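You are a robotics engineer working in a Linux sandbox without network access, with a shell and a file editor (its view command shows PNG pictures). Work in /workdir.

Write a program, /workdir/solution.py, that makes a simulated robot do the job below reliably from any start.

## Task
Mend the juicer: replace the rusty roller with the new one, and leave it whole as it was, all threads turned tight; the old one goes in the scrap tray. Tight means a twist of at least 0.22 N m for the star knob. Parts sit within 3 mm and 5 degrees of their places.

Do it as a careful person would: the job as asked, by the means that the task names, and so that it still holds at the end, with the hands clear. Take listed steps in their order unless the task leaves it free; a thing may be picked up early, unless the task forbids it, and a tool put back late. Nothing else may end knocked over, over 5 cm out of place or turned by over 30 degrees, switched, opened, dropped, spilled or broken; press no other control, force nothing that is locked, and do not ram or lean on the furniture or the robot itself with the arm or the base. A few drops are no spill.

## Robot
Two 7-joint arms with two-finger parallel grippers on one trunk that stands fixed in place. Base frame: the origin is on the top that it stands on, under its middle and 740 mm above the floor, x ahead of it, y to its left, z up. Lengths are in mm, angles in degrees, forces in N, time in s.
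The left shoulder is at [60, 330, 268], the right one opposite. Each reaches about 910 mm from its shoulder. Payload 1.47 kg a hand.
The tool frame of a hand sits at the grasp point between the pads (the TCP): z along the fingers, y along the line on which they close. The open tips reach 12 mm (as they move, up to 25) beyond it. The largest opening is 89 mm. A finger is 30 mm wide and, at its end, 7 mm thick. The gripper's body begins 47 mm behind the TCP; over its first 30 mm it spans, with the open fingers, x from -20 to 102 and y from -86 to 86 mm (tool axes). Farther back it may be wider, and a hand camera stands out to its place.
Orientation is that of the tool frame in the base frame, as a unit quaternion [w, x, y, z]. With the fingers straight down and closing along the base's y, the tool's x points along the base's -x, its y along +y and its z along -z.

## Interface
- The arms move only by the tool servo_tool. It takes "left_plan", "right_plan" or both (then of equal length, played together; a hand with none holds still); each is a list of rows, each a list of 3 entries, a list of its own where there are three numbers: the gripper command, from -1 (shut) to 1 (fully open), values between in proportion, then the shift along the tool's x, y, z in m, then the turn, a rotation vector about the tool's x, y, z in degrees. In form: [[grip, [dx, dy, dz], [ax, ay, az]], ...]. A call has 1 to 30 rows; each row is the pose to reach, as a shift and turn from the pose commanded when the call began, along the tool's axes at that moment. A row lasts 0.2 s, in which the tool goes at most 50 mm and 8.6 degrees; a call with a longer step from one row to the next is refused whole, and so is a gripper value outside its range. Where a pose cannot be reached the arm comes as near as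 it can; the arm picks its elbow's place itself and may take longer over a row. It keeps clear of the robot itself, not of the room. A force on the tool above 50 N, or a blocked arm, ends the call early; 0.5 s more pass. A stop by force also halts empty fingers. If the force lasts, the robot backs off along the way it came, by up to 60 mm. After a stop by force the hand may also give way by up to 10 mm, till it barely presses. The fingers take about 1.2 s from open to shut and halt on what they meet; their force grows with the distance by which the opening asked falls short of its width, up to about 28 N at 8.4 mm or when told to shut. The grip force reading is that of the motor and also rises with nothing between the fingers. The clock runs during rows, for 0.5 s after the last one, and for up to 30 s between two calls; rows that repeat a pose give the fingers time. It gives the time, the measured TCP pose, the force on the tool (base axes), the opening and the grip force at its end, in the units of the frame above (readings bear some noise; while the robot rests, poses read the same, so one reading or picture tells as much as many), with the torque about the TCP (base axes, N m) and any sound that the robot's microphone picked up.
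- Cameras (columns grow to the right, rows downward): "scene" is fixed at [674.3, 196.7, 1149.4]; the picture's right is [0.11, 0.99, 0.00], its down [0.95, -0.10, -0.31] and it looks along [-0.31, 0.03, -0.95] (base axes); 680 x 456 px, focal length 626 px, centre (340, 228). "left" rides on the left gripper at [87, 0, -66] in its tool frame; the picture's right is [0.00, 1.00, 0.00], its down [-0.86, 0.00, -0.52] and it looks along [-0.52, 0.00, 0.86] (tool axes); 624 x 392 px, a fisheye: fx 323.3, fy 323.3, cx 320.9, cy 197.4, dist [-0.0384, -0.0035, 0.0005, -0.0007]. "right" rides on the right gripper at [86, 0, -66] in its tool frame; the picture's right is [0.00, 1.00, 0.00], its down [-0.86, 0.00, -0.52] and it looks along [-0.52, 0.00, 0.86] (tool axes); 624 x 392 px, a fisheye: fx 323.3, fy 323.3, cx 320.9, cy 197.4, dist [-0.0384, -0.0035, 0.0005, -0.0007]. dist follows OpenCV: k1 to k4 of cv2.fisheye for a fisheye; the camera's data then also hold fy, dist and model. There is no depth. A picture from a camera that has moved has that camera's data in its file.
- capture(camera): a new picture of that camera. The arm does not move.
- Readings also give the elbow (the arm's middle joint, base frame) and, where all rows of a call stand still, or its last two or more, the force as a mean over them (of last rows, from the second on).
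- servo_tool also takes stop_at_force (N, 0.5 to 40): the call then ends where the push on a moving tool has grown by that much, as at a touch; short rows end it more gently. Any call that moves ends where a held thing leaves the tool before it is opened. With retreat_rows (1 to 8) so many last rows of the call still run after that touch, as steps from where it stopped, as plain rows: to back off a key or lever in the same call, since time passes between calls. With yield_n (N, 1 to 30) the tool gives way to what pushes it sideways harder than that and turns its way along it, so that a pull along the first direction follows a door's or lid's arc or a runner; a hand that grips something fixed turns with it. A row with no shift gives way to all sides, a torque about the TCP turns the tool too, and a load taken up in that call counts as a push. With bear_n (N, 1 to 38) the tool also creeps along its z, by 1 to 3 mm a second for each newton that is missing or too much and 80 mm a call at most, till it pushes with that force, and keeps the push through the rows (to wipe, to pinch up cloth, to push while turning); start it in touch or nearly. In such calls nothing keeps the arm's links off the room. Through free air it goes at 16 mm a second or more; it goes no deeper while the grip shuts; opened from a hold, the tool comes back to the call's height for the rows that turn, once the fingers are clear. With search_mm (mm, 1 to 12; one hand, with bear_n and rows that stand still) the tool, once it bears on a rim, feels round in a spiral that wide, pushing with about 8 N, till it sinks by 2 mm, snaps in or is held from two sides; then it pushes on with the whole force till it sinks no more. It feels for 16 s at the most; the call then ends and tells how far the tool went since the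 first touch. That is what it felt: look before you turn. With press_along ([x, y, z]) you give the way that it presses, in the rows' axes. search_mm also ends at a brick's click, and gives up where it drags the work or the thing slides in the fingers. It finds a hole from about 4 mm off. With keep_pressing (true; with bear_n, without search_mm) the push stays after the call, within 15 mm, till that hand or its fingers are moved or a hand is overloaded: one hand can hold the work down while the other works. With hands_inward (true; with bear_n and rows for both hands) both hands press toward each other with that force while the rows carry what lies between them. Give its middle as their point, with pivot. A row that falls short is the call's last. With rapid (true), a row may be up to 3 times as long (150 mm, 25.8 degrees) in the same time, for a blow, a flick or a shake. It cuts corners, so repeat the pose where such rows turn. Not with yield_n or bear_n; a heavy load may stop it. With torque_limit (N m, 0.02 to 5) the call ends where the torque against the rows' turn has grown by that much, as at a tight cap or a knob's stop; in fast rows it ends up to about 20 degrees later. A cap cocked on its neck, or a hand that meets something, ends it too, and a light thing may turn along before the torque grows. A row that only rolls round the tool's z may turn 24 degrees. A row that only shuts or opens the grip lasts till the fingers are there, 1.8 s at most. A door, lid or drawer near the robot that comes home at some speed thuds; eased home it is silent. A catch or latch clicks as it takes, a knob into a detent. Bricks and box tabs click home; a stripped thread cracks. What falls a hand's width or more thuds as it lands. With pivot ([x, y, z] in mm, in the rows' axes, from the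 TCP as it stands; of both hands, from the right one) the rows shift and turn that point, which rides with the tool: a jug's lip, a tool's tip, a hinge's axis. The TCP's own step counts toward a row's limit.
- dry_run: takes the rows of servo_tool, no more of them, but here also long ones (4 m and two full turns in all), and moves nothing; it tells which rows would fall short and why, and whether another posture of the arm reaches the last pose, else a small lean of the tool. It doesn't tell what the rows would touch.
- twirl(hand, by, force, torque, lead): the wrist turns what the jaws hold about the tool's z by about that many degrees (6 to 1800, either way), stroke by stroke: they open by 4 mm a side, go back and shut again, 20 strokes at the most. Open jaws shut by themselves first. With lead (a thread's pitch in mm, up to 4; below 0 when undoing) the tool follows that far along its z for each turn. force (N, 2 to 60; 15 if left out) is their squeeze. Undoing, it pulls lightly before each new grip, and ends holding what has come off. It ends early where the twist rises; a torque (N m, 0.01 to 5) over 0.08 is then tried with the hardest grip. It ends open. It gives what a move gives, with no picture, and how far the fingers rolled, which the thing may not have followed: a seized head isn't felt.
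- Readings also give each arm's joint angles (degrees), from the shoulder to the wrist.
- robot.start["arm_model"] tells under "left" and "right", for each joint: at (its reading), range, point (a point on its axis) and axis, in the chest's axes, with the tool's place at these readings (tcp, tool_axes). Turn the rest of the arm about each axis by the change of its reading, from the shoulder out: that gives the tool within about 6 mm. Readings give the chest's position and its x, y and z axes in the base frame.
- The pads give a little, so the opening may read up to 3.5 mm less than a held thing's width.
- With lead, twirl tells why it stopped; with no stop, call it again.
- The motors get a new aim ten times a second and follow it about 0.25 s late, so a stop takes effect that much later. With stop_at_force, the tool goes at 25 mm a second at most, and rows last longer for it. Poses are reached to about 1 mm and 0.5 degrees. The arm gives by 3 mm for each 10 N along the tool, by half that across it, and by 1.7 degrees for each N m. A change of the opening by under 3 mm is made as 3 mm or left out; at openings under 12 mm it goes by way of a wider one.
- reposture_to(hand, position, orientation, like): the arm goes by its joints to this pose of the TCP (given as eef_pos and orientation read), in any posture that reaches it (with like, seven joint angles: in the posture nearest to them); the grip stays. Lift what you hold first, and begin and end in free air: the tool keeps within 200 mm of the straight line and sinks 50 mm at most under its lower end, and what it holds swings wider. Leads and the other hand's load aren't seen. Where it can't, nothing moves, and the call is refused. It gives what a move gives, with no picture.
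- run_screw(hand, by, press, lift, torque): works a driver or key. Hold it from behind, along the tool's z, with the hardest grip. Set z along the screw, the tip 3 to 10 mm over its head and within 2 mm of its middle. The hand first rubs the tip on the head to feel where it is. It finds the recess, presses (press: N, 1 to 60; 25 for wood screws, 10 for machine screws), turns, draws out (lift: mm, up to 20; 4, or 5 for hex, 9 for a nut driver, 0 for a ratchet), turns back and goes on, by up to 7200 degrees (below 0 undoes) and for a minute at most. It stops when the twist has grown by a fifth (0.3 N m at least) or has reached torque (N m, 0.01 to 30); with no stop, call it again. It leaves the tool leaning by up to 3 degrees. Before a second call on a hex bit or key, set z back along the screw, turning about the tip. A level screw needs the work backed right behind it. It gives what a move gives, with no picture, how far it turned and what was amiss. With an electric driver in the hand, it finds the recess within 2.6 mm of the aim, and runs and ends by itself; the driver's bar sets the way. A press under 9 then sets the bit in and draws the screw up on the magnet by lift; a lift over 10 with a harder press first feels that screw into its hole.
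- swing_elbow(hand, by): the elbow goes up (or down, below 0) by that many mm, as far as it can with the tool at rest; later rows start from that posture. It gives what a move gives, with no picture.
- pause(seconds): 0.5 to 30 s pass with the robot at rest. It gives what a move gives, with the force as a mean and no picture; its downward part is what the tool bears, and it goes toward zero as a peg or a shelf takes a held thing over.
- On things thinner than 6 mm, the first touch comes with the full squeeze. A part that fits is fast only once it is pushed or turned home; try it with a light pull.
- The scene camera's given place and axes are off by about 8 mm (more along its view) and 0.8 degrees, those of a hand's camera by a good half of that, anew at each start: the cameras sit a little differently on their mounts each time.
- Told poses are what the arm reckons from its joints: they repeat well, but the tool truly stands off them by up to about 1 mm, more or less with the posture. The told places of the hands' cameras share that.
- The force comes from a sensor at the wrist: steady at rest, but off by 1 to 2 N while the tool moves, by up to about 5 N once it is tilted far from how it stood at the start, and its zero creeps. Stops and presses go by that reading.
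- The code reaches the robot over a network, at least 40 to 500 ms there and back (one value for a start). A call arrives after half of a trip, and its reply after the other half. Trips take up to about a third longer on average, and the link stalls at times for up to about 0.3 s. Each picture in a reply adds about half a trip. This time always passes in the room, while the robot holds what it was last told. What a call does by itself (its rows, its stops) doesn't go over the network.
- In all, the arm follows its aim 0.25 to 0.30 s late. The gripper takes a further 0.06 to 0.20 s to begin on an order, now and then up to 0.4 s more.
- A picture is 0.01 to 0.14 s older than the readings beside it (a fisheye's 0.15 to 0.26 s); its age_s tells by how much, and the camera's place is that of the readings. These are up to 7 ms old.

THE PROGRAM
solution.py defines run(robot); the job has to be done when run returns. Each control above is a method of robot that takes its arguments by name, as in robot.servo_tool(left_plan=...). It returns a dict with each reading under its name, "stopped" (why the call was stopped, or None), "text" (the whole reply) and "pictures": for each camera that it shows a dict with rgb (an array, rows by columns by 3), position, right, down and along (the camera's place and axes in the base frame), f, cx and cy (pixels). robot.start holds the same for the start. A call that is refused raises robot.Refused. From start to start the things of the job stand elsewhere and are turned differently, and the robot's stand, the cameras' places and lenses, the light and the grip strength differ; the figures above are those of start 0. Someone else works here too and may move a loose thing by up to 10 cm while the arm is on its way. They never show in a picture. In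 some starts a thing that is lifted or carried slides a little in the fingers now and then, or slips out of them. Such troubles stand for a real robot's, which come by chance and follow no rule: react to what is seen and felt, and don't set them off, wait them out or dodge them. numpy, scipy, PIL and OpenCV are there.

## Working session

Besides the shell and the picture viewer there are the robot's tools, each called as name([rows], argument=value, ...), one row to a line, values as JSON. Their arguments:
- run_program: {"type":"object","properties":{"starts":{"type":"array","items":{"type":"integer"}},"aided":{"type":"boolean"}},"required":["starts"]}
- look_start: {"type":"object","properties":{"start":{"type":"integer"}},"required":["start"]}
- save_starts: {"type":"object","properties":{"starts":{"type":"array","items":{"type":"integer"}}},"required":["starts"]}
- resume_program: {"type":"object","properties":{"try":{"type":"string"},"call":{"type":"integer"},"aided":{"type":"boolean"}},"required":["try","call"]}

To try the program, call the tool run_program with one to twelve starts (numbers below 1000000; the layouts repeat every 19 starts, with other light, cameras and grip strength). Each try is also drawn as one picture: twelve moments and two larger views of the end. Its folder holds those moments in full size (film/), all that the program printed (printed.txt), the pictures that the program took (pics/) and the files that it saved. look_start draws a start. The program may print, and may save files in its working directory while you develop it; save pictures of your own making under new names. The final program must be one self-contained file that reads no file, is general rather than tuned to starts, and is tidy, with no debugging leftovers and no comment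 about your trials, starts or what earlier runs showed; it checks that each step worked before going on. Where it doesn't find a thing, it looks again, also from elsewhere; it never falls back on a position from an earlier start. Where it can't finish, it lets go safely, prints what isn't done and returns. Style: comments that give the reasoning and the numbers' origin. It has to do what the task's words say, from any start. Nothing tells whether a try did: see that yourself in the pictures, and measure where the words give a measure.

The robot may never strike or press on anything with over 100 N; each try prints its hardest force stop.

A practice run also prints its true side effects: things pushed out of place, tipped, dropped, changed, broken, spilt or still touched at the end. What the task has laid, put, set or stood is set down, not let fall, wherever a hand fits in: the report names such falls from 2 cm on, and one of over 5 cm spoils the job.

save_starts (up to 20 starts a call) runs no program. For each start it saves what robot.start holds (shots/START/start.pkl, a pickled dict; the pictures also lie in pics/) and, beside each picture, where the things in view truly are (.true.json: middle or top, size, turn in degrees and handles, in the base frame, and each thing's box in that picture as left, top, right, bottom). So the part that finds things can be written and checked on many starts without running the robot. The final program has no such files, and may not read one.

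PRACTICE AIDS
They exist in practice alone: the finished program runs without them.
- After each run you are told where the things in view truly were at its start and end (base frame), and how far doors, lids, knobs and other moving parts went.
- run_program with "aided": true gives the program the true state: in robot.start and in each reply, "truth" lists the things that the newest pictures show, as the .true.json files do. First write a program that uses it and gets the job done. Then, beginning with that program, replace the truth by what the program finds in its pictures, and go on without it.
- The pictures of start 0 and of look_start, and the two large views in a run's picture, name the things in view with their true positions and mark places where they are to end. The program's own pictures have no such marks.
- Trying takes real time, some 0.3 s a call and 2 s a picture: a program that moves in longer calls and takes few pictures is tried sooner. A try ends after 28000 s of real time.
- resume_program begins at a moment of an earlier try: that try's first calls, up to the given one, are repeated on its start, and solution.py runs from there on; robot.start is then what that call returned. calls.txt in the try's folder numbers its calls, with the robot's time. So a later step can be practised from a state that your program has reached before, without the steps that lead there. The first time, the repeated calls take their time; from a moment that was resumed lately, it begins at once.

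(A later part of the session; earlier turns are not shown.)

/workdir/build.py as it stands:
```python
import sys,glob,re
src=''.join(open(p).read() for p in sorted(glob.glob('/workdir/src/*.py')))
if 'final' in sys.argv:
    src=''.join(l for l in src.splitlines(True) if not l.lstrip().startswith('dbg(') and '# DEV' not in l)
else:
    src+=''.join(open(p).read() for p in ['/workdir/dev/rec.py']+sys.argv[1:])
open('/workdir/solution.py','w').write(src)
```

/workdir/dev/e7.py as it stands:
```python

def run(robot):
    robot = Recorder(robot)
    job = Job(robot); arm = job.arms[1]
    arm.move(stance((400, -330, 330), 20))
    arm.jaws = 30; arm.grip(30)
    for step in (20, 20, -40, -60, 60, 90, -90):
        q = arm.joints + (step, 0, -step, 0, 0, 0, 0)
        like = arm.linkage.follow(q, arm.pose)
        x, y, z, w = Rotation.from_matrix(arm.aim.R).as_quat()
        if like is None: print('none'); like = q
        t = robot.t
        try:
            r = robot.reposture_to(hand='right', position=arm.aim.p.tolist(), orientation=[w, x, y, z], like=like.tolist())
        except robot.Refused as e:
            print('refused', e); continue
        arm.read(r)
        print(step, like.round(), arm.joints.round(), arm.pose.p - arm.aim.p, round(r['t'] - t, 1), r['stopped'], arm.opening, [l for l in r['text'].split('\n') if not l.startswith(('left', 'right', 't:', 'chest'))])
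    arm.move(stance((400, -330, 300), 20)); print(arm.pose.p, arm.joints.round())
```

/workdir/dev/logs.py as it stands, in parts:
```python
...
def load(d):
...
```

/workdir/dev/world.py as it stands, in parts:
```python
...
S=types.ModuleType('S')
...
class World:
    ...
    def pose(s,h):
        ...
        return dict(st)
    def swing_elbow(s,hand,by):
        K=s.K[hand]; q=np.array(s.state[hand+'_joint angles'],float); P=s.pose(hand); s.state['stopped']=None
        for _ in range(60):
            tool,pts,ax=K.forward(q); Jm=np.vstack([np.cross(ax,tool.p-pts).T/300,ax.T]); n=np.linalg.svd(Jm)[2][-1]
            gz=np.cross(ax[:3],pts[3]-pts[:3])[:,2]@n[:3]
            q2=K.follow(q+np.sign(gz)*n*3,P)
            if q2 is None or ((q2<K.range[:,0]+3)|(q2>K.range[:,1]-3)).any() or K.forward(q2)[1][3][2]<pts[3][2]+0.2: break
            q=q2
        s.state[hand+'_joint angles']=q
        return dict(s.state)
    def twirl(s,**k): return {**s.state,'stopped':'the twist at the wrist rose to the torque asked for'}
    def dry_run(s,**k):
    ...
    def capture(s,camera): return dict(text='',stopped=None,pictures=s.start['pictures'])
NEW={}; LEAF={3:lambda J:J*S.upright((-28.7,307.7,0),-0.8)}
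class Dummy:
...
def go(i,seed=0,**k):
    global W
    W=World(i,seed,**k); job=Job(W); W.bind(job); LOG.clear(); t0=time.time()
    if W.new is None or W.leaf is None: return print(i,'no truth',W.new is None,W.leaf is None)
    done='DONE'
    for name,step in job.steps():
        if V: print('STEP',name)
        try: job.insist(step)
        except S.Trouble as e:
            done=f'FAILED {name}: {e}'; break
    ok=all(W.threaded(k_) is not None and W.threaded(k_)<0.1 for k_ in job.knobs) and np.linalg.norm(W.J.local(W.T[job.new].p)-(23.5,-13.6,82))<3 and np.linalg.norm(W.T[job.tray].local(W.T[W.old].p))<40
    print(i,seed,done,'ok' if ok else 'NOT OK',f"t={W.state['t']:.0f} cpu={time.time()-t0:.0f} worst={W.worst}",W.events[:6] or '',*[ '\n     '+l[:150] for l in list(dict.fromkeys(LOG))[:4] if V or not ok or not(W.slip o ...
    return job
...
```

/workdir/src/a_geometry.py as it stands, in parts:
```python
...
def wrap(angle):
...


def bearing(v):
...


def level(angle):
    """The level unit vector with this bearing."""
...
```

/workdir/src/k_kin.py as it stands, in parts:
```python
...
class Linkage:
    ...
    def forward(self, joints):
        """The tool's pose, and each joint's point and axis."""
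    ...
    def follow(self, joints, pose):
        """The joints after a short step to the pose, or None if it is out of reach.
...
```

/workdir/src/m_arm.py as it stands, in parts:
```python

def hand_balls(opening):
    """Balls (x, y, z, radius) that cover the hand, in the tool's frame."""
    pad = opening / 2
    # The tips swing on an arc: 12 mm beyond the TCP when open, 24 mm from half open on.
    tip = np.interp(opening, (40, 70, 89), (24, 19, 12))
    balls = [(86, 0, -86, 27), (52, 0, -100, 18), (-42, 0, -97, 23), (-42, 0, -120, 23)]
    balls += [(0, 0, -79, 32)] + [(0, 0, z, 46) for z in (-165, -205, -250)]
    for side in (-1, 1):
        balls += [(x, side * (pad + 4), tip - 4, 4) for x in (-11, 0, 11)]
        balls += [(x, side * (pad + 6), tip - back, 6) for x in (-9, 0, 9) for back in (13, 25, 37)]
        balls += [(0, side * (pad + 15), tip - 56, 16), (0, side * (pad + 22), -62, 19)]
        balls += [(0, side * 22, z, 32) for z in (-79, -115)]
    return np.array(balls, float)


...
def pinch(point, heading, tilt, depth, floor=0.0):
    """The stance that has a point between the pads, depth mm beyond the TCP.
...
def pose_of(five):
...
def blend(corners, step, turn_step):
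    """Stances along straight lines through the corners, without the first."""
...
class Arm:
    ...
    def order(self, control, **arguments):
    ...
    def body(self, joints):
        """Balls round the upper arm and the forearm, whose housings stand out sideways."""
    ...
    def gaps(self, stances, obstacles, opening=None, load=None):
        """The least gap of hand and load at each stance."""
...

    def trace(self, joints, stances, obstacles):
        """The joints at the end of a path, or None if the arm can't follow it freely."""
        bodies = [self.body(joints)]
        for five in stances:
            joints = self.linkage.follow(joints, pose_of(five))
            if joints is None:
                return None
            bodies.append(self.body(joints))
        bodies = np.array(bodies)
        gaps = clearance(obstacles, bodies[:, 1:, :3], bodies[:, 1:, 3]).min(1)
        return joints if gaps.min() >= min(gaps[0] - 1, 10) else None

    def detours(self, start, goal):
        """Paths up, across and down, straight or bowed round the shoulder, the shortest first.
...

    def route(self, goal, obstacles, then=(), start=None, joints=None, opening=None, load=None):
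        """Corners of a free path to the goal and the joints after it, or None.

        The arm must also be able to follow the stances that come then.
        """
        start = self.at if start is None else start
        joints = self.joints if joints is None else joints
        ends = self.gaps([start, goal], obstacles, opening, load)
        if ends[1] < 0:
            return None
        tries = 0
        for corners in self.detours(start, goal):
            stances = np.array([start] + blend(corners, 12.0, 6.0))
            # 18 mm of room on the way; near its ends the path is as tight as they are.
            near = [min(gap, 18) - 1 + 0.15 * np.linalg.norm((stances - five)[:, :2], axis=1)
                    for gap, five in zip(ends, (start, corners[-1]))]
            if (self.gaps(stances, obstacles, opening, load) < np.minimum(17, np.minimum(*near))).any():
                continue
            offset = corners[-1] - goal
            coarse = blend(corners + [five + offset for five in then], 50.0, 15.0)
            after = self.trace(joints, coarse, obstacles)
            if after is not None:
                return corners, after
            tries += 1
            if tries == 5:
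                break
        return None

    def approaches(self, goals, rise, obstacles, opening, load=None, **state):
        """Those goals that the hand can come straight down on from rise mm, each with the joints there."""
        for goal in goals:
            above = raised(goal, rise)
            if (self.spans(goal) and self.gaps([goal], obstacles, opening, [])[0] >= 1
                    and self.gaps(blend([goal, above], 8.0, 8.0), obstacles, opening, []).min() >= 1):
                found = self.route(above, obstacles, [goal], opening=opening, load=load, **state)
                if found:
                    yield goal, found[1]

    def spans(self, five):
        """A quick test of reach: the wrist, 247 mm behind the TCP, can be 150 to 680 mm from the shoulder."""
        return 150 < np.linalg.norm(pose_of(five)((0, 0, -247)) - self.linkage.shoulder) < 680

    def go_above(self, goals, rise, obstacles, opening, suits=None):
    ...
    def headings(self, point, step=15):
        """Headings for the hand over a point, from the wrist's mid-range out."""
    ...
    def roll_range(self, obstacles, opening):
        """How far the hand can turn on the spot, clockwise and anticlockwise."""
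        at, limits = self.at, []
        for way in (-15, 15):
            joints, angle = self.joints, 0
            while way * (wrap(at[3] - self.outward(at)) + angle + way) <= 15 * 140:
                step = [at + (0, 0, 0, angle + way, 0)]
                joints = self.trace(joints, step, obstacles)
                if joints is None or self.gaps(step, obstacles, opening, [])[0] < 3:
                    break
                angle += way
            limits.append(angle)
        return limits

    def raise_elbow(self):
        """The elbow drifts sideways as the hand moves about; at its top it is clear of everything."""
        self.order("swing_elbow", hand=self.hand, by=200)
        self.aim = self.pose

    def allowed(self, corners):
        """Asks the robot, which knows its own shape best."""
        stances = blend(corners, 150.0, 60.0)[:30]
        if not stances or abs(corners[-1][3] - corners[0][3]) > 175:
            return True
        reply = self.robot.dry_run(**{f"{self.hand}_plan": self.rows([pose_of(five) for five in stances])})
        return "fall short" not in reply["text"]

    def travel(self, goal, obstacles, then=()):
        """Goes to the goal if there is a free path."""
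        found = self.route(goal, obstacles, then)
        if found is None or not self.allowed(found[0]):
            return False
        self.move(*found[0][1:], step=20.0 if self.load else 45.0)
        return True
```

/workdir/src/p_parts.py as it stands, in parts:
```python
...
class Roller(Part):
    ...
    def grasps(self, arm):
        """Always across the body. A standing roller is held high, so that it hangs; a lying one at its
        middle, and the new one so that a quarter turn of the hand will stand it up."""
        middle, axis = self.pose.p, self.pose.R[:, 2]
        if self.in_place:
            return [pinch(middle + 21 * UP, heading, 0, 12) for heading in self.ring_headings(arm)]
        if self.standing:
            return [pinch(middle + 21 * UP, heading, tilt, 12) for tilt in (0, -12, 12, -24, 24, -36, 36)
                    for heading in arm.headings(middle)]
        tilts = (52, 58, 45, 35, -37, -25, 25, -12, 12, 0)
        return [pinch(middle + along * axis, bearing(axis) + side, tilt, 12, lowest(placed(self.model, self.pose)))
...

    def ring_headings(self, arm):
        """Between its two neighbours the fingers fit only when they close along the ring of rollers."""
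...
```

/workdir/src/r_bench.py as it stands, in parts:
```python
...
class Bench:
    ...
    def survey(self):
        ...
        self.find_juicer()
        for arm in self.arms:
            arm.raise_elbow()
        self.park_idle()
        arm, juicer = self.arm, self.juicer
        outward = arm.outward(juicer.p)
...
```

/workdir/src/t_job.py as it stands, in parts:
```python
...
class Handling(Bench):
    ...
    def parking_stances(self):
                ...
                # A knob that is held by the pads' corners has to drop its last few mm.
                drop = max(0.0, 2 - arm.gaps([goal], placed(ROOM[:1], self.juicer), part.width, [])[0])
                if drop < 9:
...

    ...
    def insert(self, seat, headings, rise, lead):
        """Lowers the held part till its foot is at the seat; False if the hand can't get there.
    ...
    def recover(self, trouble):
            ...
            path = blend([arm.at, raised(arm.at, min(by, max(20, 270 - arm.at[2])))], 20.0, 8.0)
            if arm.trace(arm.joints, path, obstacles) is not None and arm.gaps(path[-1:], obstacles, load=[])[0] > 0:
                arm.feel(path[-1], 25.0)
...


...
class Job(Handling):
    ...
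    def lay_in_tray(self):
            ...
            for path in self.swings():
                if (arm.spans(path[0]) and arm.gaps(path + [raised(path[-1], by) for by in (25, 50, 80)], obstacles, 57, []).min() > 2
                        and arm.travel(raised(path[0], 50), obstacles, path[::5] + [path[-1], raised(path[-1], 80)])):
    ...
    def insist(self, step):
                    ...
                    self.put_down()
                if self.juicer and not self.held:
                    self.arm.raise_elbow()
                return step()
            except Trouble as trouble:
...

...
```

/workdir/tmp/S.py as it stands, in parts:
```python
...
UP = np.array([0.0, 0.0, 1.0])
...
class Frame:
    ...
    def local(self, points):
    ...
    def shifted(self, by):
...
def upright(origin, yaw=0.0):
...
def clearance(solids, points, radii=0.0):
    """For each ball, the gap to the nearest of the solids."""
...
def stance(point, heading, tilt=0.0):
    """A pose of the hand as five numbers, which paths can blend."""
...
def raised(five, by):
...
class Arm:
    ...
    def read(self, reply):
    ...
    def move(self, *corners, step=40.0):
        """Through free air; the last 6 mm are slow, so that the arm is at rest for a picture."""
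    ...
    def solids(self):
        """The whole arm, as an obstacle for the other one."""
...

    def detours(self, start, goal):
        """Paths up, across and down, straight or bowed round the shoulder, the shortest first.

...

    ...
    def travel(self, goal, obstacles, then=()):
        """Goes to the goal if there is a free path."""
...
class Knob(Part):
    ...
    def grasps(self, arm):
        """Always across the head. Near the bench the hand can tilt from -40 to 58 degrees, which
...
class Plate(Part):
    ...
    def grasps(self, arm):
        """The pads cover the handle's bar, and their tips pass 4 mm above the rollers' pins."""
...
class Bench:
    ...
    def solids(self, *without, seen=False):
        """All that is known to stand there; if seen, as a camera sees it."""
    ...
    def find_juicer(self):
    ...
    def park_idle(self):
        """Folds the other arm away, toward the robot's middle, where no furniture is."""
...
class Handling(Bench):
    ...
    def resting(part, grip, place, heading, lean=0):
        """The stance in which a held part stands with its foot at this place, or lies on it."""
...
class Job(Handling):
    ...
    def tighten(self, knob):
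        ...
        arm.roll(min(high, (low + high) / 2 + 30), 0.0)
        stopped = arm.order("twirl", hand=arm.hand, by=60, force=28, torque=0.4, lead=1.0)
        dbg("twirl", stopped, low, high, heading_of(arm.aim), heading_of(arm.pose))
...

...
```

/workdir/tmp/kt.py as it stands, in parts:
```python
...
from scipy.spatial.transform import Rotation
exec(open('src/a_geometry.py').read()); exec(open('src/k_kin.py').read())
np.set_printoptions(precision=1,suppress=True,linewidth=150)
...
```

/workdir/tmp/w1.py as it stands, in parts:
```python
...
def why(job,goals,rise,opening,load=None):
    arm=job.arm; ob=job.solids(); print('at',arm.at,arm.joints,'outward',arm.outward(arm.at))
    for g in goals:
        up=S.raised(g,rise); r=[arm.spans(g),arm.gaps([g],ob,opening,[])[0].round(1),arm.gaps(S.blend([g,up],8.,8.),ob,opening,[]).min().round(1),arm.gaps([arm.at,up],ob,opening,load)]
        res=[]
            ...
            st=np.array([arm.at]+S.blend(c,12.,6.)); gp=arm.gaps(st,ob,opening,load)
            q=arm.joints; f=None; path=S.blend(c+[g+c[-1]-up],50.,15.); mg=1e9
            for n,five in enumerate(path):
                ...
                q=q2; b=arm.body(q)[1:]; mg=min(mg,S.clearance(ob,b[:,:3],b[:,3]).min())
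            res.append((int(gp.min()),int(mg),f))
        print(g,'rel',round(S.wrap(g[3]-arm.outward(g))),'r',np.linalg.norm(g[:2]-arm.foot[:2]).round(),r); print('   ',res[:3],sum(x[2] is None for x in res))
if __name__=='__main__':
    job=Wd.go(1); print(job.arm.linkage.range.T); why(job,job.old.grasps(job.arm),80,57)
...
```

View /workdir/runs/017_start1/film.png

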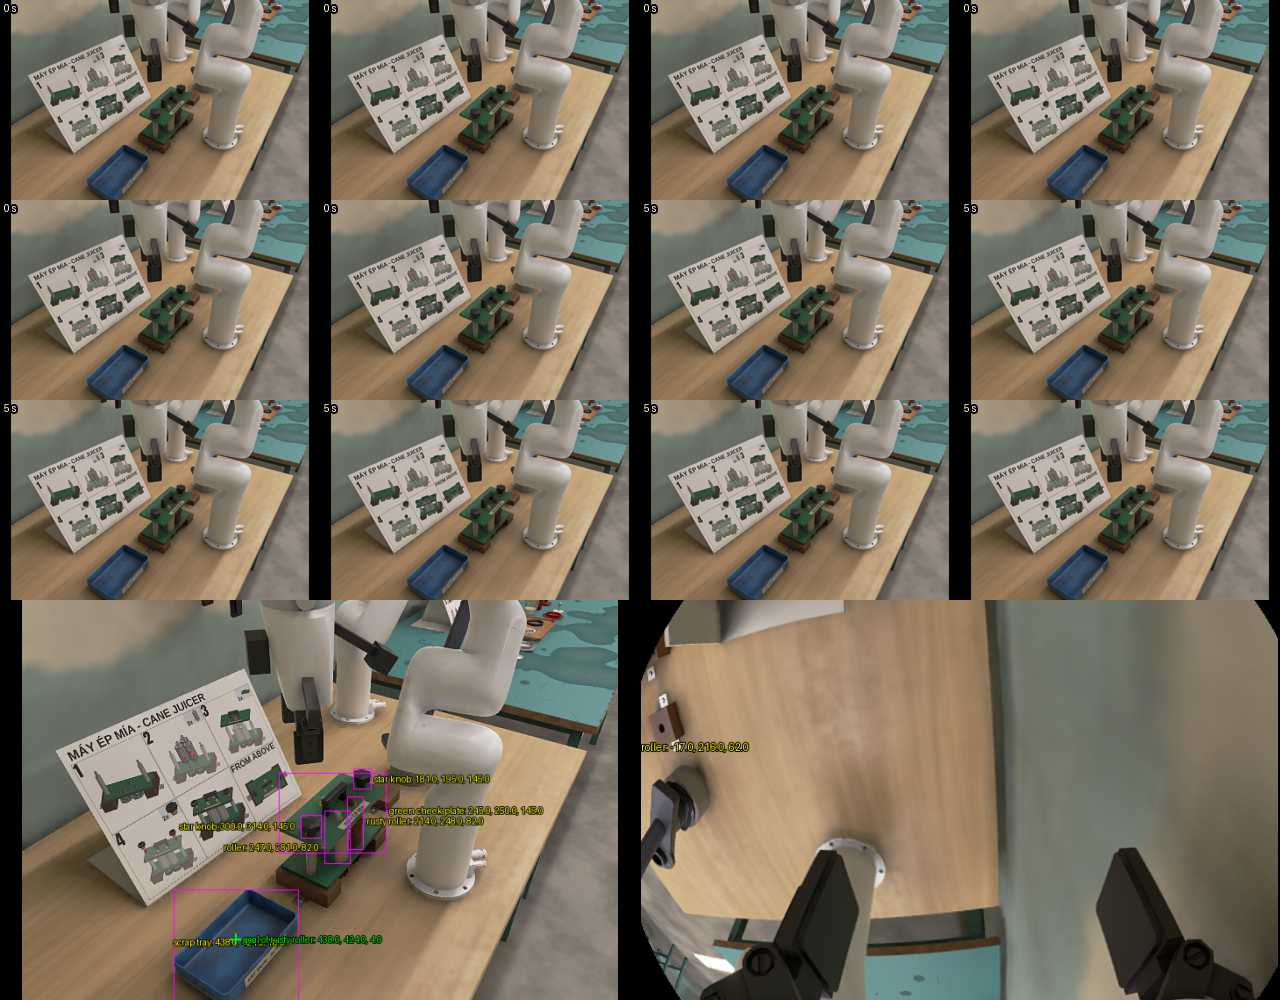

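```bash
cd /workdir && cat runs/017_start1/trace.txt | cut -c1-330; python3 - <<'EOF'
import pickle
s=pickle.load(open('/workdir/shots/1/start.pkl','rb')); print(s['right_eef_pos'],s['right_orientation'],s['right_joint angles'])
EOF
```

```text
  #1  t=4.9 move r n=20  p=[ 394.9 -269.3  344.7] h=41.0 ti=-1.3 F=[-0.2  0.4 -0.6] T=[-0.04 -0.01  0.  ] op=88.8 gf=0.0 q=[ 10 -28   3 125  -4  82 -27] STOP stopped in row 20 (right hand): the force on 
[390.2, 31.4, 420.5] [0.0, -0.001, 1.0, 0.0] [38.9, 5.7, 9.5, 78.4, -0.9, 96.0, -131.8]
```

```bash
cd /workdir && python3 - <<'EOF'
p='dev/e7.py'; s=open(p).read()
s=s.replace("job = Job(robot); arm = job.arms[1]\n    arm.move(stance((400, -330, 330), 20))","job = Job(robot); job.find_juicer(); job.park_idle(); arm = job.arm\n    print(arm.travel(stance(arm.foot + (330, 0, 330), 20), job.solids()))")
s=s.replace("hand='right'","hand=arm.hand").replace("arm.move(stance((400, -330, 300), 20));","arm.move(raised(arm.at, -20));")
s=s.replace("(20, 20, -40, -60, 60, 90, -90)","(20, 20, -40, -50, 50, 10, -10)")
open(p,'w').write(s)
EOF
python3 build.py dev/e7.py
```

```text
(no output)
```

run_program(starts=[0], aided=true)

```text
start 0: the program ran to its end; ended at 29 s after 14 calls; force stops 0; side effects: none; picture: runs/018_start0/film.png
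truly, at the start (base frame, mm): roller middle [354.0, 250.0, 82.0], turned 45.0 degrees; roller middle [591.0, 459.0, 62.0], turned 37.0 degrees; roller middle [341.0, 295.0, 82.0], turned 45.0 degrees; green cheek plate middle [356.0, 280.0, 145.0], turned 45.0 degrees; star knob middle [301.0, 216.0, 145.0], turned 45.0 degrees; star knob middle [420.0, 335.0, 145.0], turned 45.0 degrees; rusty roller middle [387.0, 283.0, 82.0], turned 45.0 degrees; cane scrap top [163.0, 106.0, 4.0], turned 45.0 degrees; leaflet middle [232.0, 577.0, 133.0], turned 35.0 degrees
truly, at the end (base frame, mm): roller middle [354.0, 250.0, 82.0], turned 45.0 degrees; roller middle [591.0, 459.0, 62.0], turned 37.0 degrees; roller middle [341.0, 295.0, 82.0], turned 45.0 degrees; green cheek plate middle [356.0, 280.0, 145.0], turned 45.0 degrees; star knob middle [301.0, 216.0, 145.0], turned 45.0 degrees; star knob middle [420.0, 335.0, 145.0], turned 45.0 degrees; rusty roller middle [387.0, 283.0, 82.0], turned 45.0 degrees; cane scrap top [163.0, 106.0, 4.0], turned 45.0 degrees; leaflet middle [232.0, 577.0, 133.0], turned 35.0 degrees; scrap tray middle [163.0, 106.0, 18.0], turned 45.0 degrees
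True
20 [ 14. -30. -10. 127.  -5.  82.  26.] [ 14. -30. -11. 127.  -6.  82.  26.] [0.2  0.   0.35] 1.3 None 29.9 []
20 [ 32. -33. -24. 127. -13.  83.  33.] [ 29. -32. -22. 127. -12.  83.  32.] [-0.2  -0.1   0.35] 1.3 None 29.9 []
-40 [ -7. -29.   6. 127.   3.  82.  17.] [ -7. -29.   5. 127.   3.  82.  17.] [-0.3   0.2  -0.05] 1.7 None 29.9 []
-50 [-44. -36.  32. 127.  18.  85.   1.] [-43. -36.  31. 127.  18.  85.   2.] [-0.1   0.4  -0.35] 1.6 None 29.9 []
50 [  2. -29.  -1. 128.  -1.  81.  21.] [  2. -29.  -1. 127.  -0.  82.  21.] [ 0.1   0.5  -0.55] 1.9 None 29.9 []
10 [ 11. -29.  -8. 127.  -4.  82.  24.] [ 10. -29.  -8. 127.  -4.  82.  24.] [ 0.    0.2  -0.25] 1.1 None 29.9 []
-10 [  1. -29.  -1. 127.  -0.  82.  20.] [  1. -29.  -1. 127.  -0.  82.  21.] [ 0.1   0.4  -0.35] 1.1 None 29.9 []
[390.3 330.2 310.1] [  1. -29.  -1. 131.  -0.  78.  21.]
```

```bash
cd /workdir && python3 - <<'EOF'
def sub(p,a,b,n=1):
    s=open(p).read(); assert s.count(a)>=1,(p,a); open(p,'w').write(s.replace(a,b) if n==0 else s.replace(a,b,n))
k='src/k_kin.py'
open(k,'a').write('''
    def unwinding(self, joints):
        """Postures, the tool at rest, that bring the elbow back to its top, where the third joint reads zero.

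        Left alone, the elbow drifts sideways as the hand moves about, and the joints wind up to their stops.
        """
        postures, tool = [joints], self.forward(joints)[0]
        while abs(joints[2]) > 15 and len(postures) < 12:
            joints = self.follow(joints + np.sign(joints[2]) * np.array([18, 0, -18, 0, 0, 0, 0]), tool)
            if joints is None or abs(joints[2]) > abs(postures[-1][2]) - 3:
                break
            postures.append(joints)
        return postures

    def stretch(self, pose):
        """How far the wrist is from the shoulder. It lies 247 mm behind the TCP and 76 mm to the near side."""
        x, y, z = pose.local(self.shoulder)
        return math.hypot(math.hypot(x, y) - 76, z + 247)
''')
m='src/m_arm.py'
sub(m,'''    def trace(self, joints, stances, obstacles):
        """The joints at the end of a path, or None if the arm can't follow it freely."""
        bodies = [self.body(joints)]
''','''    def trace(self, postures, stances, obstacles):
        """The joints after these postures and then a path, or None if the arm can't follow it freely."""
        joints, bodies = postures[-1], [self.body(posture) for posture in postures]
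''')
sub(m,'''        joints = self.joints if joints is None else joints
        ends = self.gaps([start, goal], obstacles, opening, load)
        if ends[1] < 0:
            return None
        tries = 0
        for corners in self.detours(start, goal):
            stances = np.array([start] + blend(corners, 12.0, 6.0))
''','''        ends = self.gaps([start, goal], obstacles, opening, load)
        if ends[1] < 0 or not self.spans([goal, *then]):
            return None
        postures, tries = self.linkage.unwinding(self.joints if joints is None else joints), 0
        for corners in self.detours(start, goal):
            stances = np.array([start] + blend(corners, 12.0, 6.0))
            if not self.spans(stances[4::2]):
                continue
''')
sub(m,"after = self.trace(joints, coarse, obstacles)","after = self.trace(postures, coarse, obstacles)")
sub(m,"if tries == 5:","if tries == 8:")
sub(m,"if (self.spans(goal) and","if (self.spans([goal]) and")
sub(m,'''    def spans(self, five):
        """A quick test of reach: the wrist, 247 mm behind the TCP, can be 150 to 680 mm from the shoulder."""
        return 150 < np.linalg.norm(pose_of(five)((0, 0, -247)) - self.linkage.shoulder) < 680
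''','''    def spans(self, stances):
        """A quick test of reach: the elbow's range lets the wrist be 134 to 649 mm from the shoulder."""
        return all(152 < self.linkage.stretch(pose_of(five)) < 640 for five in stances)
''')
sub(m,"joints = self.trace(joints, step, obstacles)","joints = self.trace([joints], step, obstacles)")
sub(m,'''    def raise_elbow(self):
        """The elbow drifts sideways as the hand moves about; at its top it is clear of everything."""
        self.order("swing_elbow", hand=self.hand, by=200)
        self.aim = self.pose
''','''    def unwind(self):
        """Raises the elbow in steps so short that the hand stays within a few mm of its place."""
        x, y, z, w = Rotation.from_matrix(self.aim.R).as_quat().tolist()
        for posture in self.linkage.unwinding(self.joints)[1:]:
            self.order("reposture_to", hand=self.hand, position=self.aim.p.tolist(), orientation=[w, x, y, z],
                       like=posture.tolist())
''')
sub(m,'''        if found is None or not self.allowed(found[0]):
            return False
''','''        if found is None:
            return False
        self.unwind()
        if not self.allowed(found[0]):
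            return False
''')
t='src/t_job.py'
sub(t,"arm.trace(arm.joints, path","arm.trace([arm.joints], path")
sub(t,"(arm.spans(path[0]) and","(arm.spans(path) and")
sub(t,'''                if self.juicer and not self.held:
                    self.arm.raise_elbow()
''','')
sub('src/r_bench.py','''        for arm in self.arms:
            arm.raise_elbow()
''','')
sub('src/p_parts.py','''            return [pinch(middle + 21 * UP, heading, 0, 12) for heading in self.ring_headings(arm)]
        if self.standing:
            return [pinch(middle + 21 * UP, heading, tilt, 12) for tilt in (0, -12, 12, -24, 24, -36, 36)
                    for heading in arm.headings(middle)]
''','''            ways = itertools.product((0, -10, 10, -20, 20), self.ring_headings(arm))
        else:
            ways = itertools.product((0, -12, 12, -24, 24, -36, 36), arm.headings(middle))
        if self.standing:
            return [pinch(middle + 21 * UP, heading, tilt, 12) for tilt, heading in ways]
''')
w='dev/world.py'
s=open(w).read(); a=s.index("    def swing_elbow"); b=s.index("    def twirl")
s=s[:a]+'''    def reposture_to(s,hand,position,orientation,like):
        K=s.K[hand]; q=np.array(s.state[hand+'_joint angles'],float); s.state['stopped']=None; s.state['t']+=1.3
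        s.dev=max(getattr(s,'dev',0),np.linalg.norm(K.forward((q+like)/2)[0].p-position)); s.nrep=getattr(s,'nrep',0)+1
        s.state[hand+'_joint angles']=np.array(like)
        return dict(s.state)
'''+s[b:]
s=s.replace("worst={W.worst}","rep={W.nrep},{W.dev:.1f} worst={float(W.worst[0])} {W.worst[1] if W.worst[0]<1.5 else ''}")
s=s.replace("LEAF={3:","LEAF={5:lambda J:J*S.upright((0,290,0),0),3:")
open(w,'w').write(s)
EOF
cat > dev/w.sh <<'EOF'
#!/bin/bash
cd /workdir; (timeout 560 python3 dev/world.py 0 1 2 3 4 5 6 7 8 9 "$@" > tmp/o1.txt 2>&1 &  timeout 560 python3 dev/world.py 10 11 12 13 14 15 16 17 18 "$@" > tmp/o2.txt 2>&1; wait); cat tmp/o1.txt tmp/o2.txt | cut -c1-260
EOF
chmod +x dev/w.sh; dev/w.sh
```

```text
0 0 FAILED tightening the first star knob: a star knob can't be brought to its stud NOT OK t=543 cpu=92 rep=20,2.6 worst=3.5   
     TROUBLE a star knob can't be brought to its stud ['<lambda>', 'screw_on', 'put_on'] 
     TROUBLE there is no room to put the star knob down ['put_down', 'park']
1 0 DONE ok t=778 cpu=14 rep=35,1.7 worst=1.2 hand fit_new_roller/insert/touch_down/feel/play 
2 0 DONE ok t=737 cpu=9 rep=26,2.9 worst=1.8  
3 0 DONE ok t=749 cpu=9 rep=35,1.6 worst=2.7  
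4 0 DONE ok t=743 cpu=10 rep=40,1.9 worst=3.8  
5 0 DONE ok t=743 cpu=11 rep=36,2.0 worst=2.4  
6 0 DONE ok t=732 cpu=10 rep=28,1.6 worst=4.0  
7 0 DONE ok t=781 cpu=16 rep=35,2.0 worst=1.2 hand fit_new_roller/insert/touch_down/feel/play 
8 0 FAILED putting the cheek plate back: the cheek plate is out of reach NOT OK t=474 cpu=12 rep=36,2.2 worst=3.8   
     TROUBLE the cheek plate is out of reach ['refit_plate', 'take']
9 0 FAILED putting the cheek plate back: the cheek plate is out of reach NOT OK t=481 cpu=24 rep=37,2.0 worst=1.8   
     TROUBLE the cheek plate is out of reach ['refit_plate', 'take']
10 0 DONE ok t=746 cpu=10 rep=40,2.0 worst=4.0  
11 0 DONE ok t=754 cpu=9 rep=43,2.4 worst=3.2  
12 0 DONE ok t=736 cpu=9 rep=29,2.1 worst=1.0 hand fit_new_roller/insert/touch_down/feel/play 
13 0 DONE ok t=733 cpu=9 rep=25,1.7 worst=3.6  
14 0 DONE ok t=737 cpu=11 rep=33,2.3 worst=2.3  
15 0 DONE ok t=732 cpu=10 rep=27,1.7 worst=1.4 hand fit_new_roller/insert/touch_down/feel/play 
16 0 DONE ok t=730 cpu=9 rep=25,2.5 worst=0.7 hand fit_new_roller/insert/touch_down/feel/play 
17 0 DONE ok t=767 cpu=11 rep=28,1.8 worst=4.0  
18 0 DONE ok t=759 cpu=10 rep=28,2.0 worst=0.8 hand fit_new_roller/insert/touch_down/feel/play 
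```

```bash
cd /workdir && python3 - <<'EOF'
s=open('tmp/w1.py').read(); s=s[:s.index("if __name__")].replace("arm.spans(g)","round(arm.linkage.stretch(S.pose_of(g))),round(arm.linkage.stretch(S.pose_of(up)))").replace("q=arm.joints;","q=arm.linkage.unwinding(arm.joints)[-1];").replace("res.append((int(gp.min()),","res.append((int(min(arm.linkage.stretch(S.pose_of(x)) for x in st)),int(gp.min()),").replace("'outward'","round(arm.linkage.stretch(arm.pose)),'outward'")
open('tmp/w1.py','w').write(s)
EOF
cat > tmp/w2.py <<'EOF'
from w1 import *
job=Wd.go(0); k=job.knobs[0]; st=k.home.shifted(6*S.UP).p; why(job,[job.resting(k,k.grip,st,h) for h in job.arm.headings(st)[:2]],30,47)
for i in (8,9):
    job=Wd.go(i); why(job,job.plate.grasps(job.arm)[:1],55,36)
EOF
python3 tmp/w2.py | cut -c1-330
```

```text
0 0 FAILED tightening the first star knob: a star knob can't be brought to its stud NOT OK t=543 cpu=93 rep=20,2.6 worst=3.5   
     TROUBLE a star knob can't be brought to its stud ['<lambda>', 'screw_on', 'put_on'] 
     TROUBLE there is no room to put the star knob down ['put_down', 'park']
at [304.1 416.5 330.   19.6   0. ] [ 13.9 -47.7 -20.9 135.7 -15.3  90.1  19.1] 359 outward 19.50714882067527
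[300.9 215.8 167.  -25.4   0. ] rel 0 r 267.0 [240, 259, np.float64(13.2), np.float64(14.6), array([161.6,  19.5])]
    [(259, 19, -8, None), (259, 19, -8, None), (259, 19, -8, None)] 0
[300.9 215.8 167.  -40.4   0. ] rel -15 r 267.0 [240, 259, np.float64(13.2), np.float64(16.0), array([161.6,  19.5])]
    [(259, 19, -7, None), (259, 19, -8, None), (259, 19, -8, None)] 0
8 0 FAILED putting the cheek plate back: the cheek plate is out of reach NOT OK t=474 cpu=13 rep=36,2.2 worst=3.8   
     TROUBLE the cheek plate is out of reach ['refit_plate', 'take']
at [ 318.5 -351.8  350.   -75.     0. ] [ 83.8 -74.  -36.2 127.4 -39.4 116.7 127.1] 377 outward -4.78939626571577
[ 260.  -519.1   49.   -45.     0. ] rel -2 r 275.0 [201, 216, np.float64(11.5), np.float64(11.5), array([160.5,  39.8])]
    [(215, 39, 130, '6/11 q=[  77. -112.  -33.  137.  -59.  144.   83.]'), (215, 39, 131, '6/11 q=[  77. -112.  -33.  137.  -59.  143.   83.]'), (215, 39, 163, '7/13 q=[  83. -105.  -28.  128.  -54.  146.   87.]')] 0
9 0 FAILED putting the cheek plate back: the cheek plate is out of reach NOT OK t=481 cpu=25 rep=37,2.0 worst=1.8   
     TROUBLE the cheek plate is out of reach ['refit_plate', 'take']
at [ 319.8 -356.5  350.   -75.   -24. ] [ 82.1 -85.7 -43.  124.1 -31.6 112.1 125.4] 399 outward -5.814618562216125
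[ 260.  -519.1   49.   -45.     0. ] rel -2 r 275.0 [201, 216, np.float64(11.5), np.float64(11.5), array([167. ,  39.8])]
    [(215, 39, 129, '6/11 q=[  78. -112.  -33.  136.  -59.  144.   83.]'), (215, 39, 161, '7/13 q=[  83. -105.  -28.  128.  -54.  146.   87.]'), (215, 39, 130, '7/12 q=[  77. -112.  -33.  137.  -59.  144.   83.]')] 0
```

```bash
cd /workdir && cat > dev/ed.py <<'EOF'
def sub(p,a,b,n=1):
    p='/workdir/'+p; s=open(p).read(); assert s.count(a)>=1,(p,a); open(p,'w').write(s.replace(a,b) if n==0 else s.replace(a,b,n))
def span(p,a,b,new):
    """replace from a (inclusive) to b (exclusive)"""
    p='/workdir/'+p; s=open(p).read(); i=s.index(a); j=s.index(b,i+1) if b else len(s); open(p,'w').write(s[:i]+new+s[j:])
K,M,P,R,T,F,B,G='src/k_kin.py','src/m_arm.py','src/p_parts.py','src/r_bench.py','src/t_job.py','src/f_vision.py','src/b_things.py','src/a_geometry.py'
EOF
python3 - <<'EOF'
import sys; sys.path.insert(0,'dev')
from ed import *
span(K,"    def unwinding(","    def stretch(",'''    def swing(self, joints):
        """A measure, in degrees, of how far the elbow has swung aside from the top of its circle."""
        wrist = self.forward(joints)[1][4] - self.shoulder
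        return wrap(joints[0] + bearing(wrist)) - joints[2]

    def swung(self, joints, goal):
        """Postures, the tool at rest, that swing the elbow to the goal or as near as it gets.

        Left alone, the elbow drifts aside as the hand moves about, and the joints wind up to their stops.
        """
        postures, tool, miss = [joints], self.forward(joints)[0], goal - self.swing(joints)
        while abs(miss) > 25:
            joints = self.follow(joints + np.sign(miss) * np.array([18, 0, -18, 0, 0, 0, 0]), tool)
            if joints is None or abs(goal - self.swing(joints)) > abs(miss) - 4:
                break
            postures.append(joints)
            miss = goal - self.swing(joints)
        return postures

''')
span(M,"    def route(","    def spans(",'''    def route(self, goal, obstacles, then=(), start=None, joints=None, opening=None, load=None):
        """A free way to the goal, or None: the postures to begin with, its corners and the joints after it.

        The arm must also be able to follow the stances that come then.
        """
        start = self.at if start is None else start
        ends = self.gaps([start, goal], obstacles, opening, load)
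        if ends[1] < 0 or not self.spans([goal, *then]):
            return None

        def is_free(corners):
            stances = np.array([start] + blend(corners, 12.0, 6.0))
            # 18 mm of room on the way; near its ends the path is as tight as they are.
            near = [min(gap, 18) - 1 + 0.15 * np.linalg.norm((stances - five)[:, :2], axis=1)
                    for gap, five in zip(ends, (start, corners[-1]))]
            return self.spans(stances[4::2]) and (
                self.gaps(stances, obstacles, opening, load) >= np.minimum(17, np.minimum(*near))).all()

        for corners in itertools.islice(filter(is_free, self.detours(start, goal)), 0, 7, 2):
            path = blend(corners + [five + corners[-1] - goal for five in then], 50.0, 15.0)
            for swing in (0, 70, -70):
                postures = self.linkage.swung(self.joints if joints is None else joints, swing)
                after = self.trace(postures, path, obstacles)
                if after is not None:
                    return postures, corners, after
        return None

    def approaches(self, goals, rise, obstacles, opening, load=None, **state):
        """Those goals that the hand can come straight down on from rise mm, each with the joints there."""
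        for goal in goals:
            above = raised(goal, rise)
            if (self.spans([goal]) and self.gaps([goal], obstacles, opening, [])[0] >= ROOM_TO_GRIP
                    and self.gaps(blend([goal, above], 8.0, 8.0), obstacles, opening, []).min() >= ROOM_TO_GRIP):
                found = self.route(above, obstacles, [goal], opening=opening, load=load, **state)
                if found:
                    yield goal, found[2]

''')
span(M,"    def unwind(","    def allowed(","")
span(M,"    def travel(",None,'''    def travel(self, goal, obstacles, then=()):
        """Goes to the goal if there is a free path."""
        found = self.route(goal, obstacles, then)
        if found is None:
            return False
        postures, corners, _ = found
        # The postures lie so close together that the hand stays within 3 mm of its place.
        x, y, z, w = Rotation.from_matrix(self.aim.R).as_quat().tolist()
        for posture in postures[1:]:
            self.order("reposture_to", hand=self.hand, position=self.aim.p.tolist(), orientation=[w, x, y, z],
                       like=posture.tolist())
        if not self.allowed(corners):
            return False
        self.move(*corners[1:], step=20.0 if self.load else 45.0)
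        return True
''')
sub(M,'''

def hand_balls(opening):''','''

ROOM_TO_GRIP = 2.5  # things are seen to within 1 mm, and the hand stands up to 1 mm off


def hand_balls(opening):''')
sub(T,"max(0.0, 2 - arm.gaps(","max(0.0, 3 - arm.gaps(")
sub(P,'''            return [pinch(middle + 21 * UP, heading, tilt, 12) for tilt, heading in ways]
''','''            # Held off the pads' middle, it leaves the fingers more room on one side.
            return [pinch(middle + 21 * UP + aside * level(heading), heading, tilt, 12)
                    for tilt, heading in ways for aside in ((-4, 4) if tilt else (0,))]
''')
EOF
dev/w.sh
```

```text
0 0 DONE ok t=829 cpu=12 rep=44,2.9 worst=3.7  
1 0 DONE ok t=802 cpu=18 rep=55,2.5 worst=4.0  
2 0 FAILED putting the cheek plate back: the cheek plate can't be brought to its place NOT OK t=458 cpu=15 rep=31,2.9 worst=4.0   
     TROUBLE the cheek plate is out of reach ['refit_plate', 'take'] 
     TROUBLE the cheek plate can't be brought to its place ['refit_plate']
3 0 DONE ok t=786 cpu=10 rep=58,2.3 worst=3.5  
4 0 DONE ok t=788 cpu=10 rep=68,2.0 worst=3.8  
5 0 DONE ok t=787 cpu=10 rep=73,3.0 worst=3.0  
6 0 DONE ok t=785 cpu=9 rep=69,3.0 worst=4.0  
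7 0 DONE ok t=793 cpu=18 rep=50,2.8 worst=4.0  
8 0 DONE ok t=801 cpu=13 rep=62,3.0 worst=3.8  
9 0 DONE ok t=813 cpu=11 rep=72,2.4 worst=3.6  
10 0 DONE ok t=780 cpu=10 rep=68,3.0 worst=4.0  
11 0 DONE ok t=783 cpu=10 rep=64,1.6 worst=3.2  
12 0 FAILED putting the cheek plate back: the cheek plate is out of reach NOT OK t=462 cpu=43 rep=23,1.9 worst=3.6   
     TROUBLE the cheek plate is out of reach ['refit_plate', 'take']
13 0 FAILED putting the cheek plate back: the cheek plate is out of reach NOT OK t=433 cpu=13 rep=23,1.7 worst=3.6   
     TROUBLE the cheek plate is out of reach ['refit_plate', 'take']
14 0 DONE ok t=782 cpu=9 rep=64,2.3 worst=3.5  
15 0 DONE ok t=752 cpu=9 rep=42,2.6 worst=4.0  
16 0 DONE ok t=757 cpu=9 rep=46,2.0 worst=3.7  
17 0 DONE ok t=822 cpu=21 rep=33,1.5 worst=4.0  
18 0 DONE ok t=786 cpu=10 rep=49,2.4 worst=3.9  
```

```bash
cd /workdir && sed -i 's/arm.linkage.unwinding(arm.joints)\[-1\]/arm.linkage.swung(arm.joints,0)[-1]/' tmp/w1.py && cat > tmp/w2.py <<'EOF'
from w1 import *
for i in (12,13):
    job=Wd.go(i); why(job,job.plate.grasps(job.arm)[:1],55,36); K=job.arm.linkage; print([(q.round(),round(K.swing(q))) for q in K.swung(job.arm.joints,0)])
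EOF
python3 tmp/w2.py | cut -c1-330
```

```text
12 0 FAILED putting the cheek plate back: the cheek plate is out of reach NOT OK t=462 cpu=39 rep=23,1.9 worst=3.6   
     TROUBLE the cheek plate is out of reach ['refit_plate', 'take']
at [285.5 247.3 350.   15.    0. ] [ 135.6   62.4 -148.7  131.9   28.4  104.8   -5.8] 368 outward -20.12928876226382
[288.  477.3  49.   45.    0. ] rel 12 r 272.0 [198, 212, np.float64(11.5), np.float64(11.5), array([153.9,  39.8])]
    [(212, 39, 8, None), (212, 39, 5, None), (212, 39, 9, None)] 0
[(array([ 136.,   62., -149.,  132.,   28.,  105.,   -6.]), 249), (array([ 128.,   66., -147.,  131.,   32.,  108.,  -11.]), 239), (array([ 122.,   70., -146.,  131.,   34.,  112.,  -16.]), 231), (array([ 117.,   73., -146.,  130.,   36.,  115.,  -20.]), 225), (array([ 112.,   76., -146.,  129.,   38.,  118.,  -24.]), 220), (arr
13 0 FAILED putting the cheek plate back: the cheek plate is out of reach NOT OK t=433 cpu=12 rep=23,1.7 worst=3.6   
     TROUBLE the cheek plate is out of reach ['refit_plate', 'take']
at [285.5 247.3 350.   15.    0. ] [ 134.    63.3 -148.3  131.8   29.1  105.6   -7. ] 368 outward -20.151671946523315
[288.  477.3  49.   45.    0. ] rel 12 r 271.0 [197, 212, np.float64(11.5), np.float64(11.5), array([153.9,  39.8])]
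    [(212, 39, 10, None), (212, 39, 7, None), (212, 39, 11, None)] 0
[(array([ 134.,   63., -148.,  132.,   29.,  106.,   -7.]), 247), (array([ 127.,   67., -147.,  131.,   32.,  109.,  -12.]), 237), (array([ 121.,   71., -146.,  130.,   35.,  113.,  -17.]), 230), (array([ 116.,   74., -146.,  130.,   36.,  116.,  -21.]), 224), (array([ 111.,   77., -146.,  129.,   38.,  119.,  -25.]), 219), (arr
```

```bash
cd /workdir && grep -h "dry" runs/01[3-6]*/trace.txt | cut -c1-200 | head -5; python3 - <<'EOF'
import sys; sys.path.insert(0,'dev')
from ed import *
span(M,"    def trace(","    def detours(",'''    def trace(self, joints, stances, obstacles, swing=0.0, airy=0):
        """The joints at the end of a path, or None if the arm can't follow it freely; and its halts.

        Within the first airy stances it halts wherever the elbow has to be swung back.
        """
        linkage, postures, halts = self.linkage, [joints], []
        for index, five in enumerate(stances):
            if index < airy and (index == 0 or index > halts[-1] + 2 and abs(linkage.swing(joints) - swing) > 80):
                postures += linkage.swung(joints, swing)[1:]
                halts.append(index)
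            joints = linkage.follow(postures[-1], pose_of(five))
            if joints is None:
                return None, halts
            postures.append(joints)
        bodies = np.array([self.body(posture) for posture in postures])
        gaps = clearance(obstacles, bodies[:, 1:, :3], bodies[:, 1:, 3]).min(1)
        return (joints if gaps.min() >= min(gaps[0] - 1, 10) else None), halts

''')
sub(M,"the postures to begin with, its corners and the joints after it.","its legs, the elbow's swing and the joints after it.")
span(M,"            path = blend(corners + [five","        return None\n\n    def approaches",'''            path = blend(corners, 40.0, 8.0)
            rest = blend([five + corners[-1] - goal for five in (goal, *then)], 40.0, 12.0)
            for swing in (0, 70, -70):
                after, halts = self.trace(self.joints if joints is None else joints, path + rest, obstacles,
                                          swing, len(path))
                if after is not None:
                    return [path[a:b] for a, b in zip(halts, halts[1:] + [None])], swing, after
''')
sub(M,"joints = self.trace([joints], step, obstacles)","joints = self.trace(joints, step, obstacles)[0]")
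sub(T,"arm.trace([arm.joints], path, obstacles) is","arm.trace(arm.joints, path, obstacles)[0] is")
span(M,"    def allowed(",None,'''    def swing_elbow(self, swing):
        """By postures that lie so close together that the hand stays within 3 mm of its place."""
        x, y, z, w = Rotation.from_matrix(self.aim.R).as_quat().tolist()
        for posture in self.linkage.swung(self.joints, swing)[1:]:
            self.order("reposture_to", hand=self.hand, position=self.aim.p.tolist(), orientation=[w, x, y, z],
                       like=posture.tolist())

    def allowed(self, stances):
        """Asks the robot, which knows its own shape best, about every other one of the first 20 rows."""
        rows = self.rows([pose_of(five) for five in stances[:20:2]])
        return "fall short" not in self.robot.dry_run(**{f"{self.hand}_plan": rows})["text"]

    def travel(self, goal, obstacles, then=()):
        """Goes to the goal if there is a free path; gently with a load."""
        found = self.route(goal, obstacles, then)
        if found is None:
            return False
        legs, swing, _ = found
        for leg in legs:
            self.swing_elbow(swing)
            if not self.allowed(leg):
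                return False
            self.move(*leg, step=20.0 if self.load else 45.0)
        return True
''')
EOF
dev/w.sh
```

```text
0 0 DONE ok t=831 cpu=13 rep=56,1.9 worst=3.4  
1 0 DONE ok t=804 cpu=18 rep=48,1.8 worst=4.0  
2 0 DONE ok t=756 cpu=10 rep=35,2.9 worst=1.3 hand fit_new_roller/pick_up/lift/feel/play 
3 0 DONE ok t=796 cpu=11 rep=56,2.3 worst=3.2  
4 0 FAILED putting the cheek plate back: the cheek plate is out of reach NOT OK t=591 cpu=58 rep=47,2.2 worst=-2.7 hand lay_in_tray/let_go/lift/feel/play  
     TROUBLE the rusty roller is out of reach ['scrap'] 
     TROUBLE the cheek plate is out of reach ['refit_plate', 'take']
5 0 DONE ok t=810 cpu=9 rep=77,2.3 worst=2.8  
6 0 DONE ok t=818 cpu=10 rep=83,2.4 worst=3.7  
7 0 DONE ok t=809 cpu=16 rep=51,2.0 worst=4.0  
8 0 DONE ok t=829 cpu=12 rep=73,2.2 worst=4.0  
9 0 DONE ok t=827 cpu=12 rep=70,3.0 worst=3.1  
10 0 DONE ok t=800 cpu=9 rep=73,2.1 worst=4.0  
11 0 DONE ok t=790 cpu=10 rep=64,2.4 worst=3.2  
12 0 DONE ok t=749 cpu=10 rep=35,1.9 worst=4.0  
13 0 DONE ok t=745 cpu=10 rep=33,2.2 worst=4.0  
14 0 DONE ok t=827 cpu=12 rep=86,2.3 worst=4.0  
15 0 DONE ok t=771 cpu=11 rep=49,1.8 worst=4.0  
16 0 DONE ok t=764 cpu=11 rep=44,1.8 worst=4.0  
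17 0 DONE ok t=855 cpu=18 rep=60,1.6 worst=4.0  ['SHORT reach_for/descend/feel/play']
18 0 DONE ok t=803 cpu=11 rep=52,2.0 worst=4.0  
```

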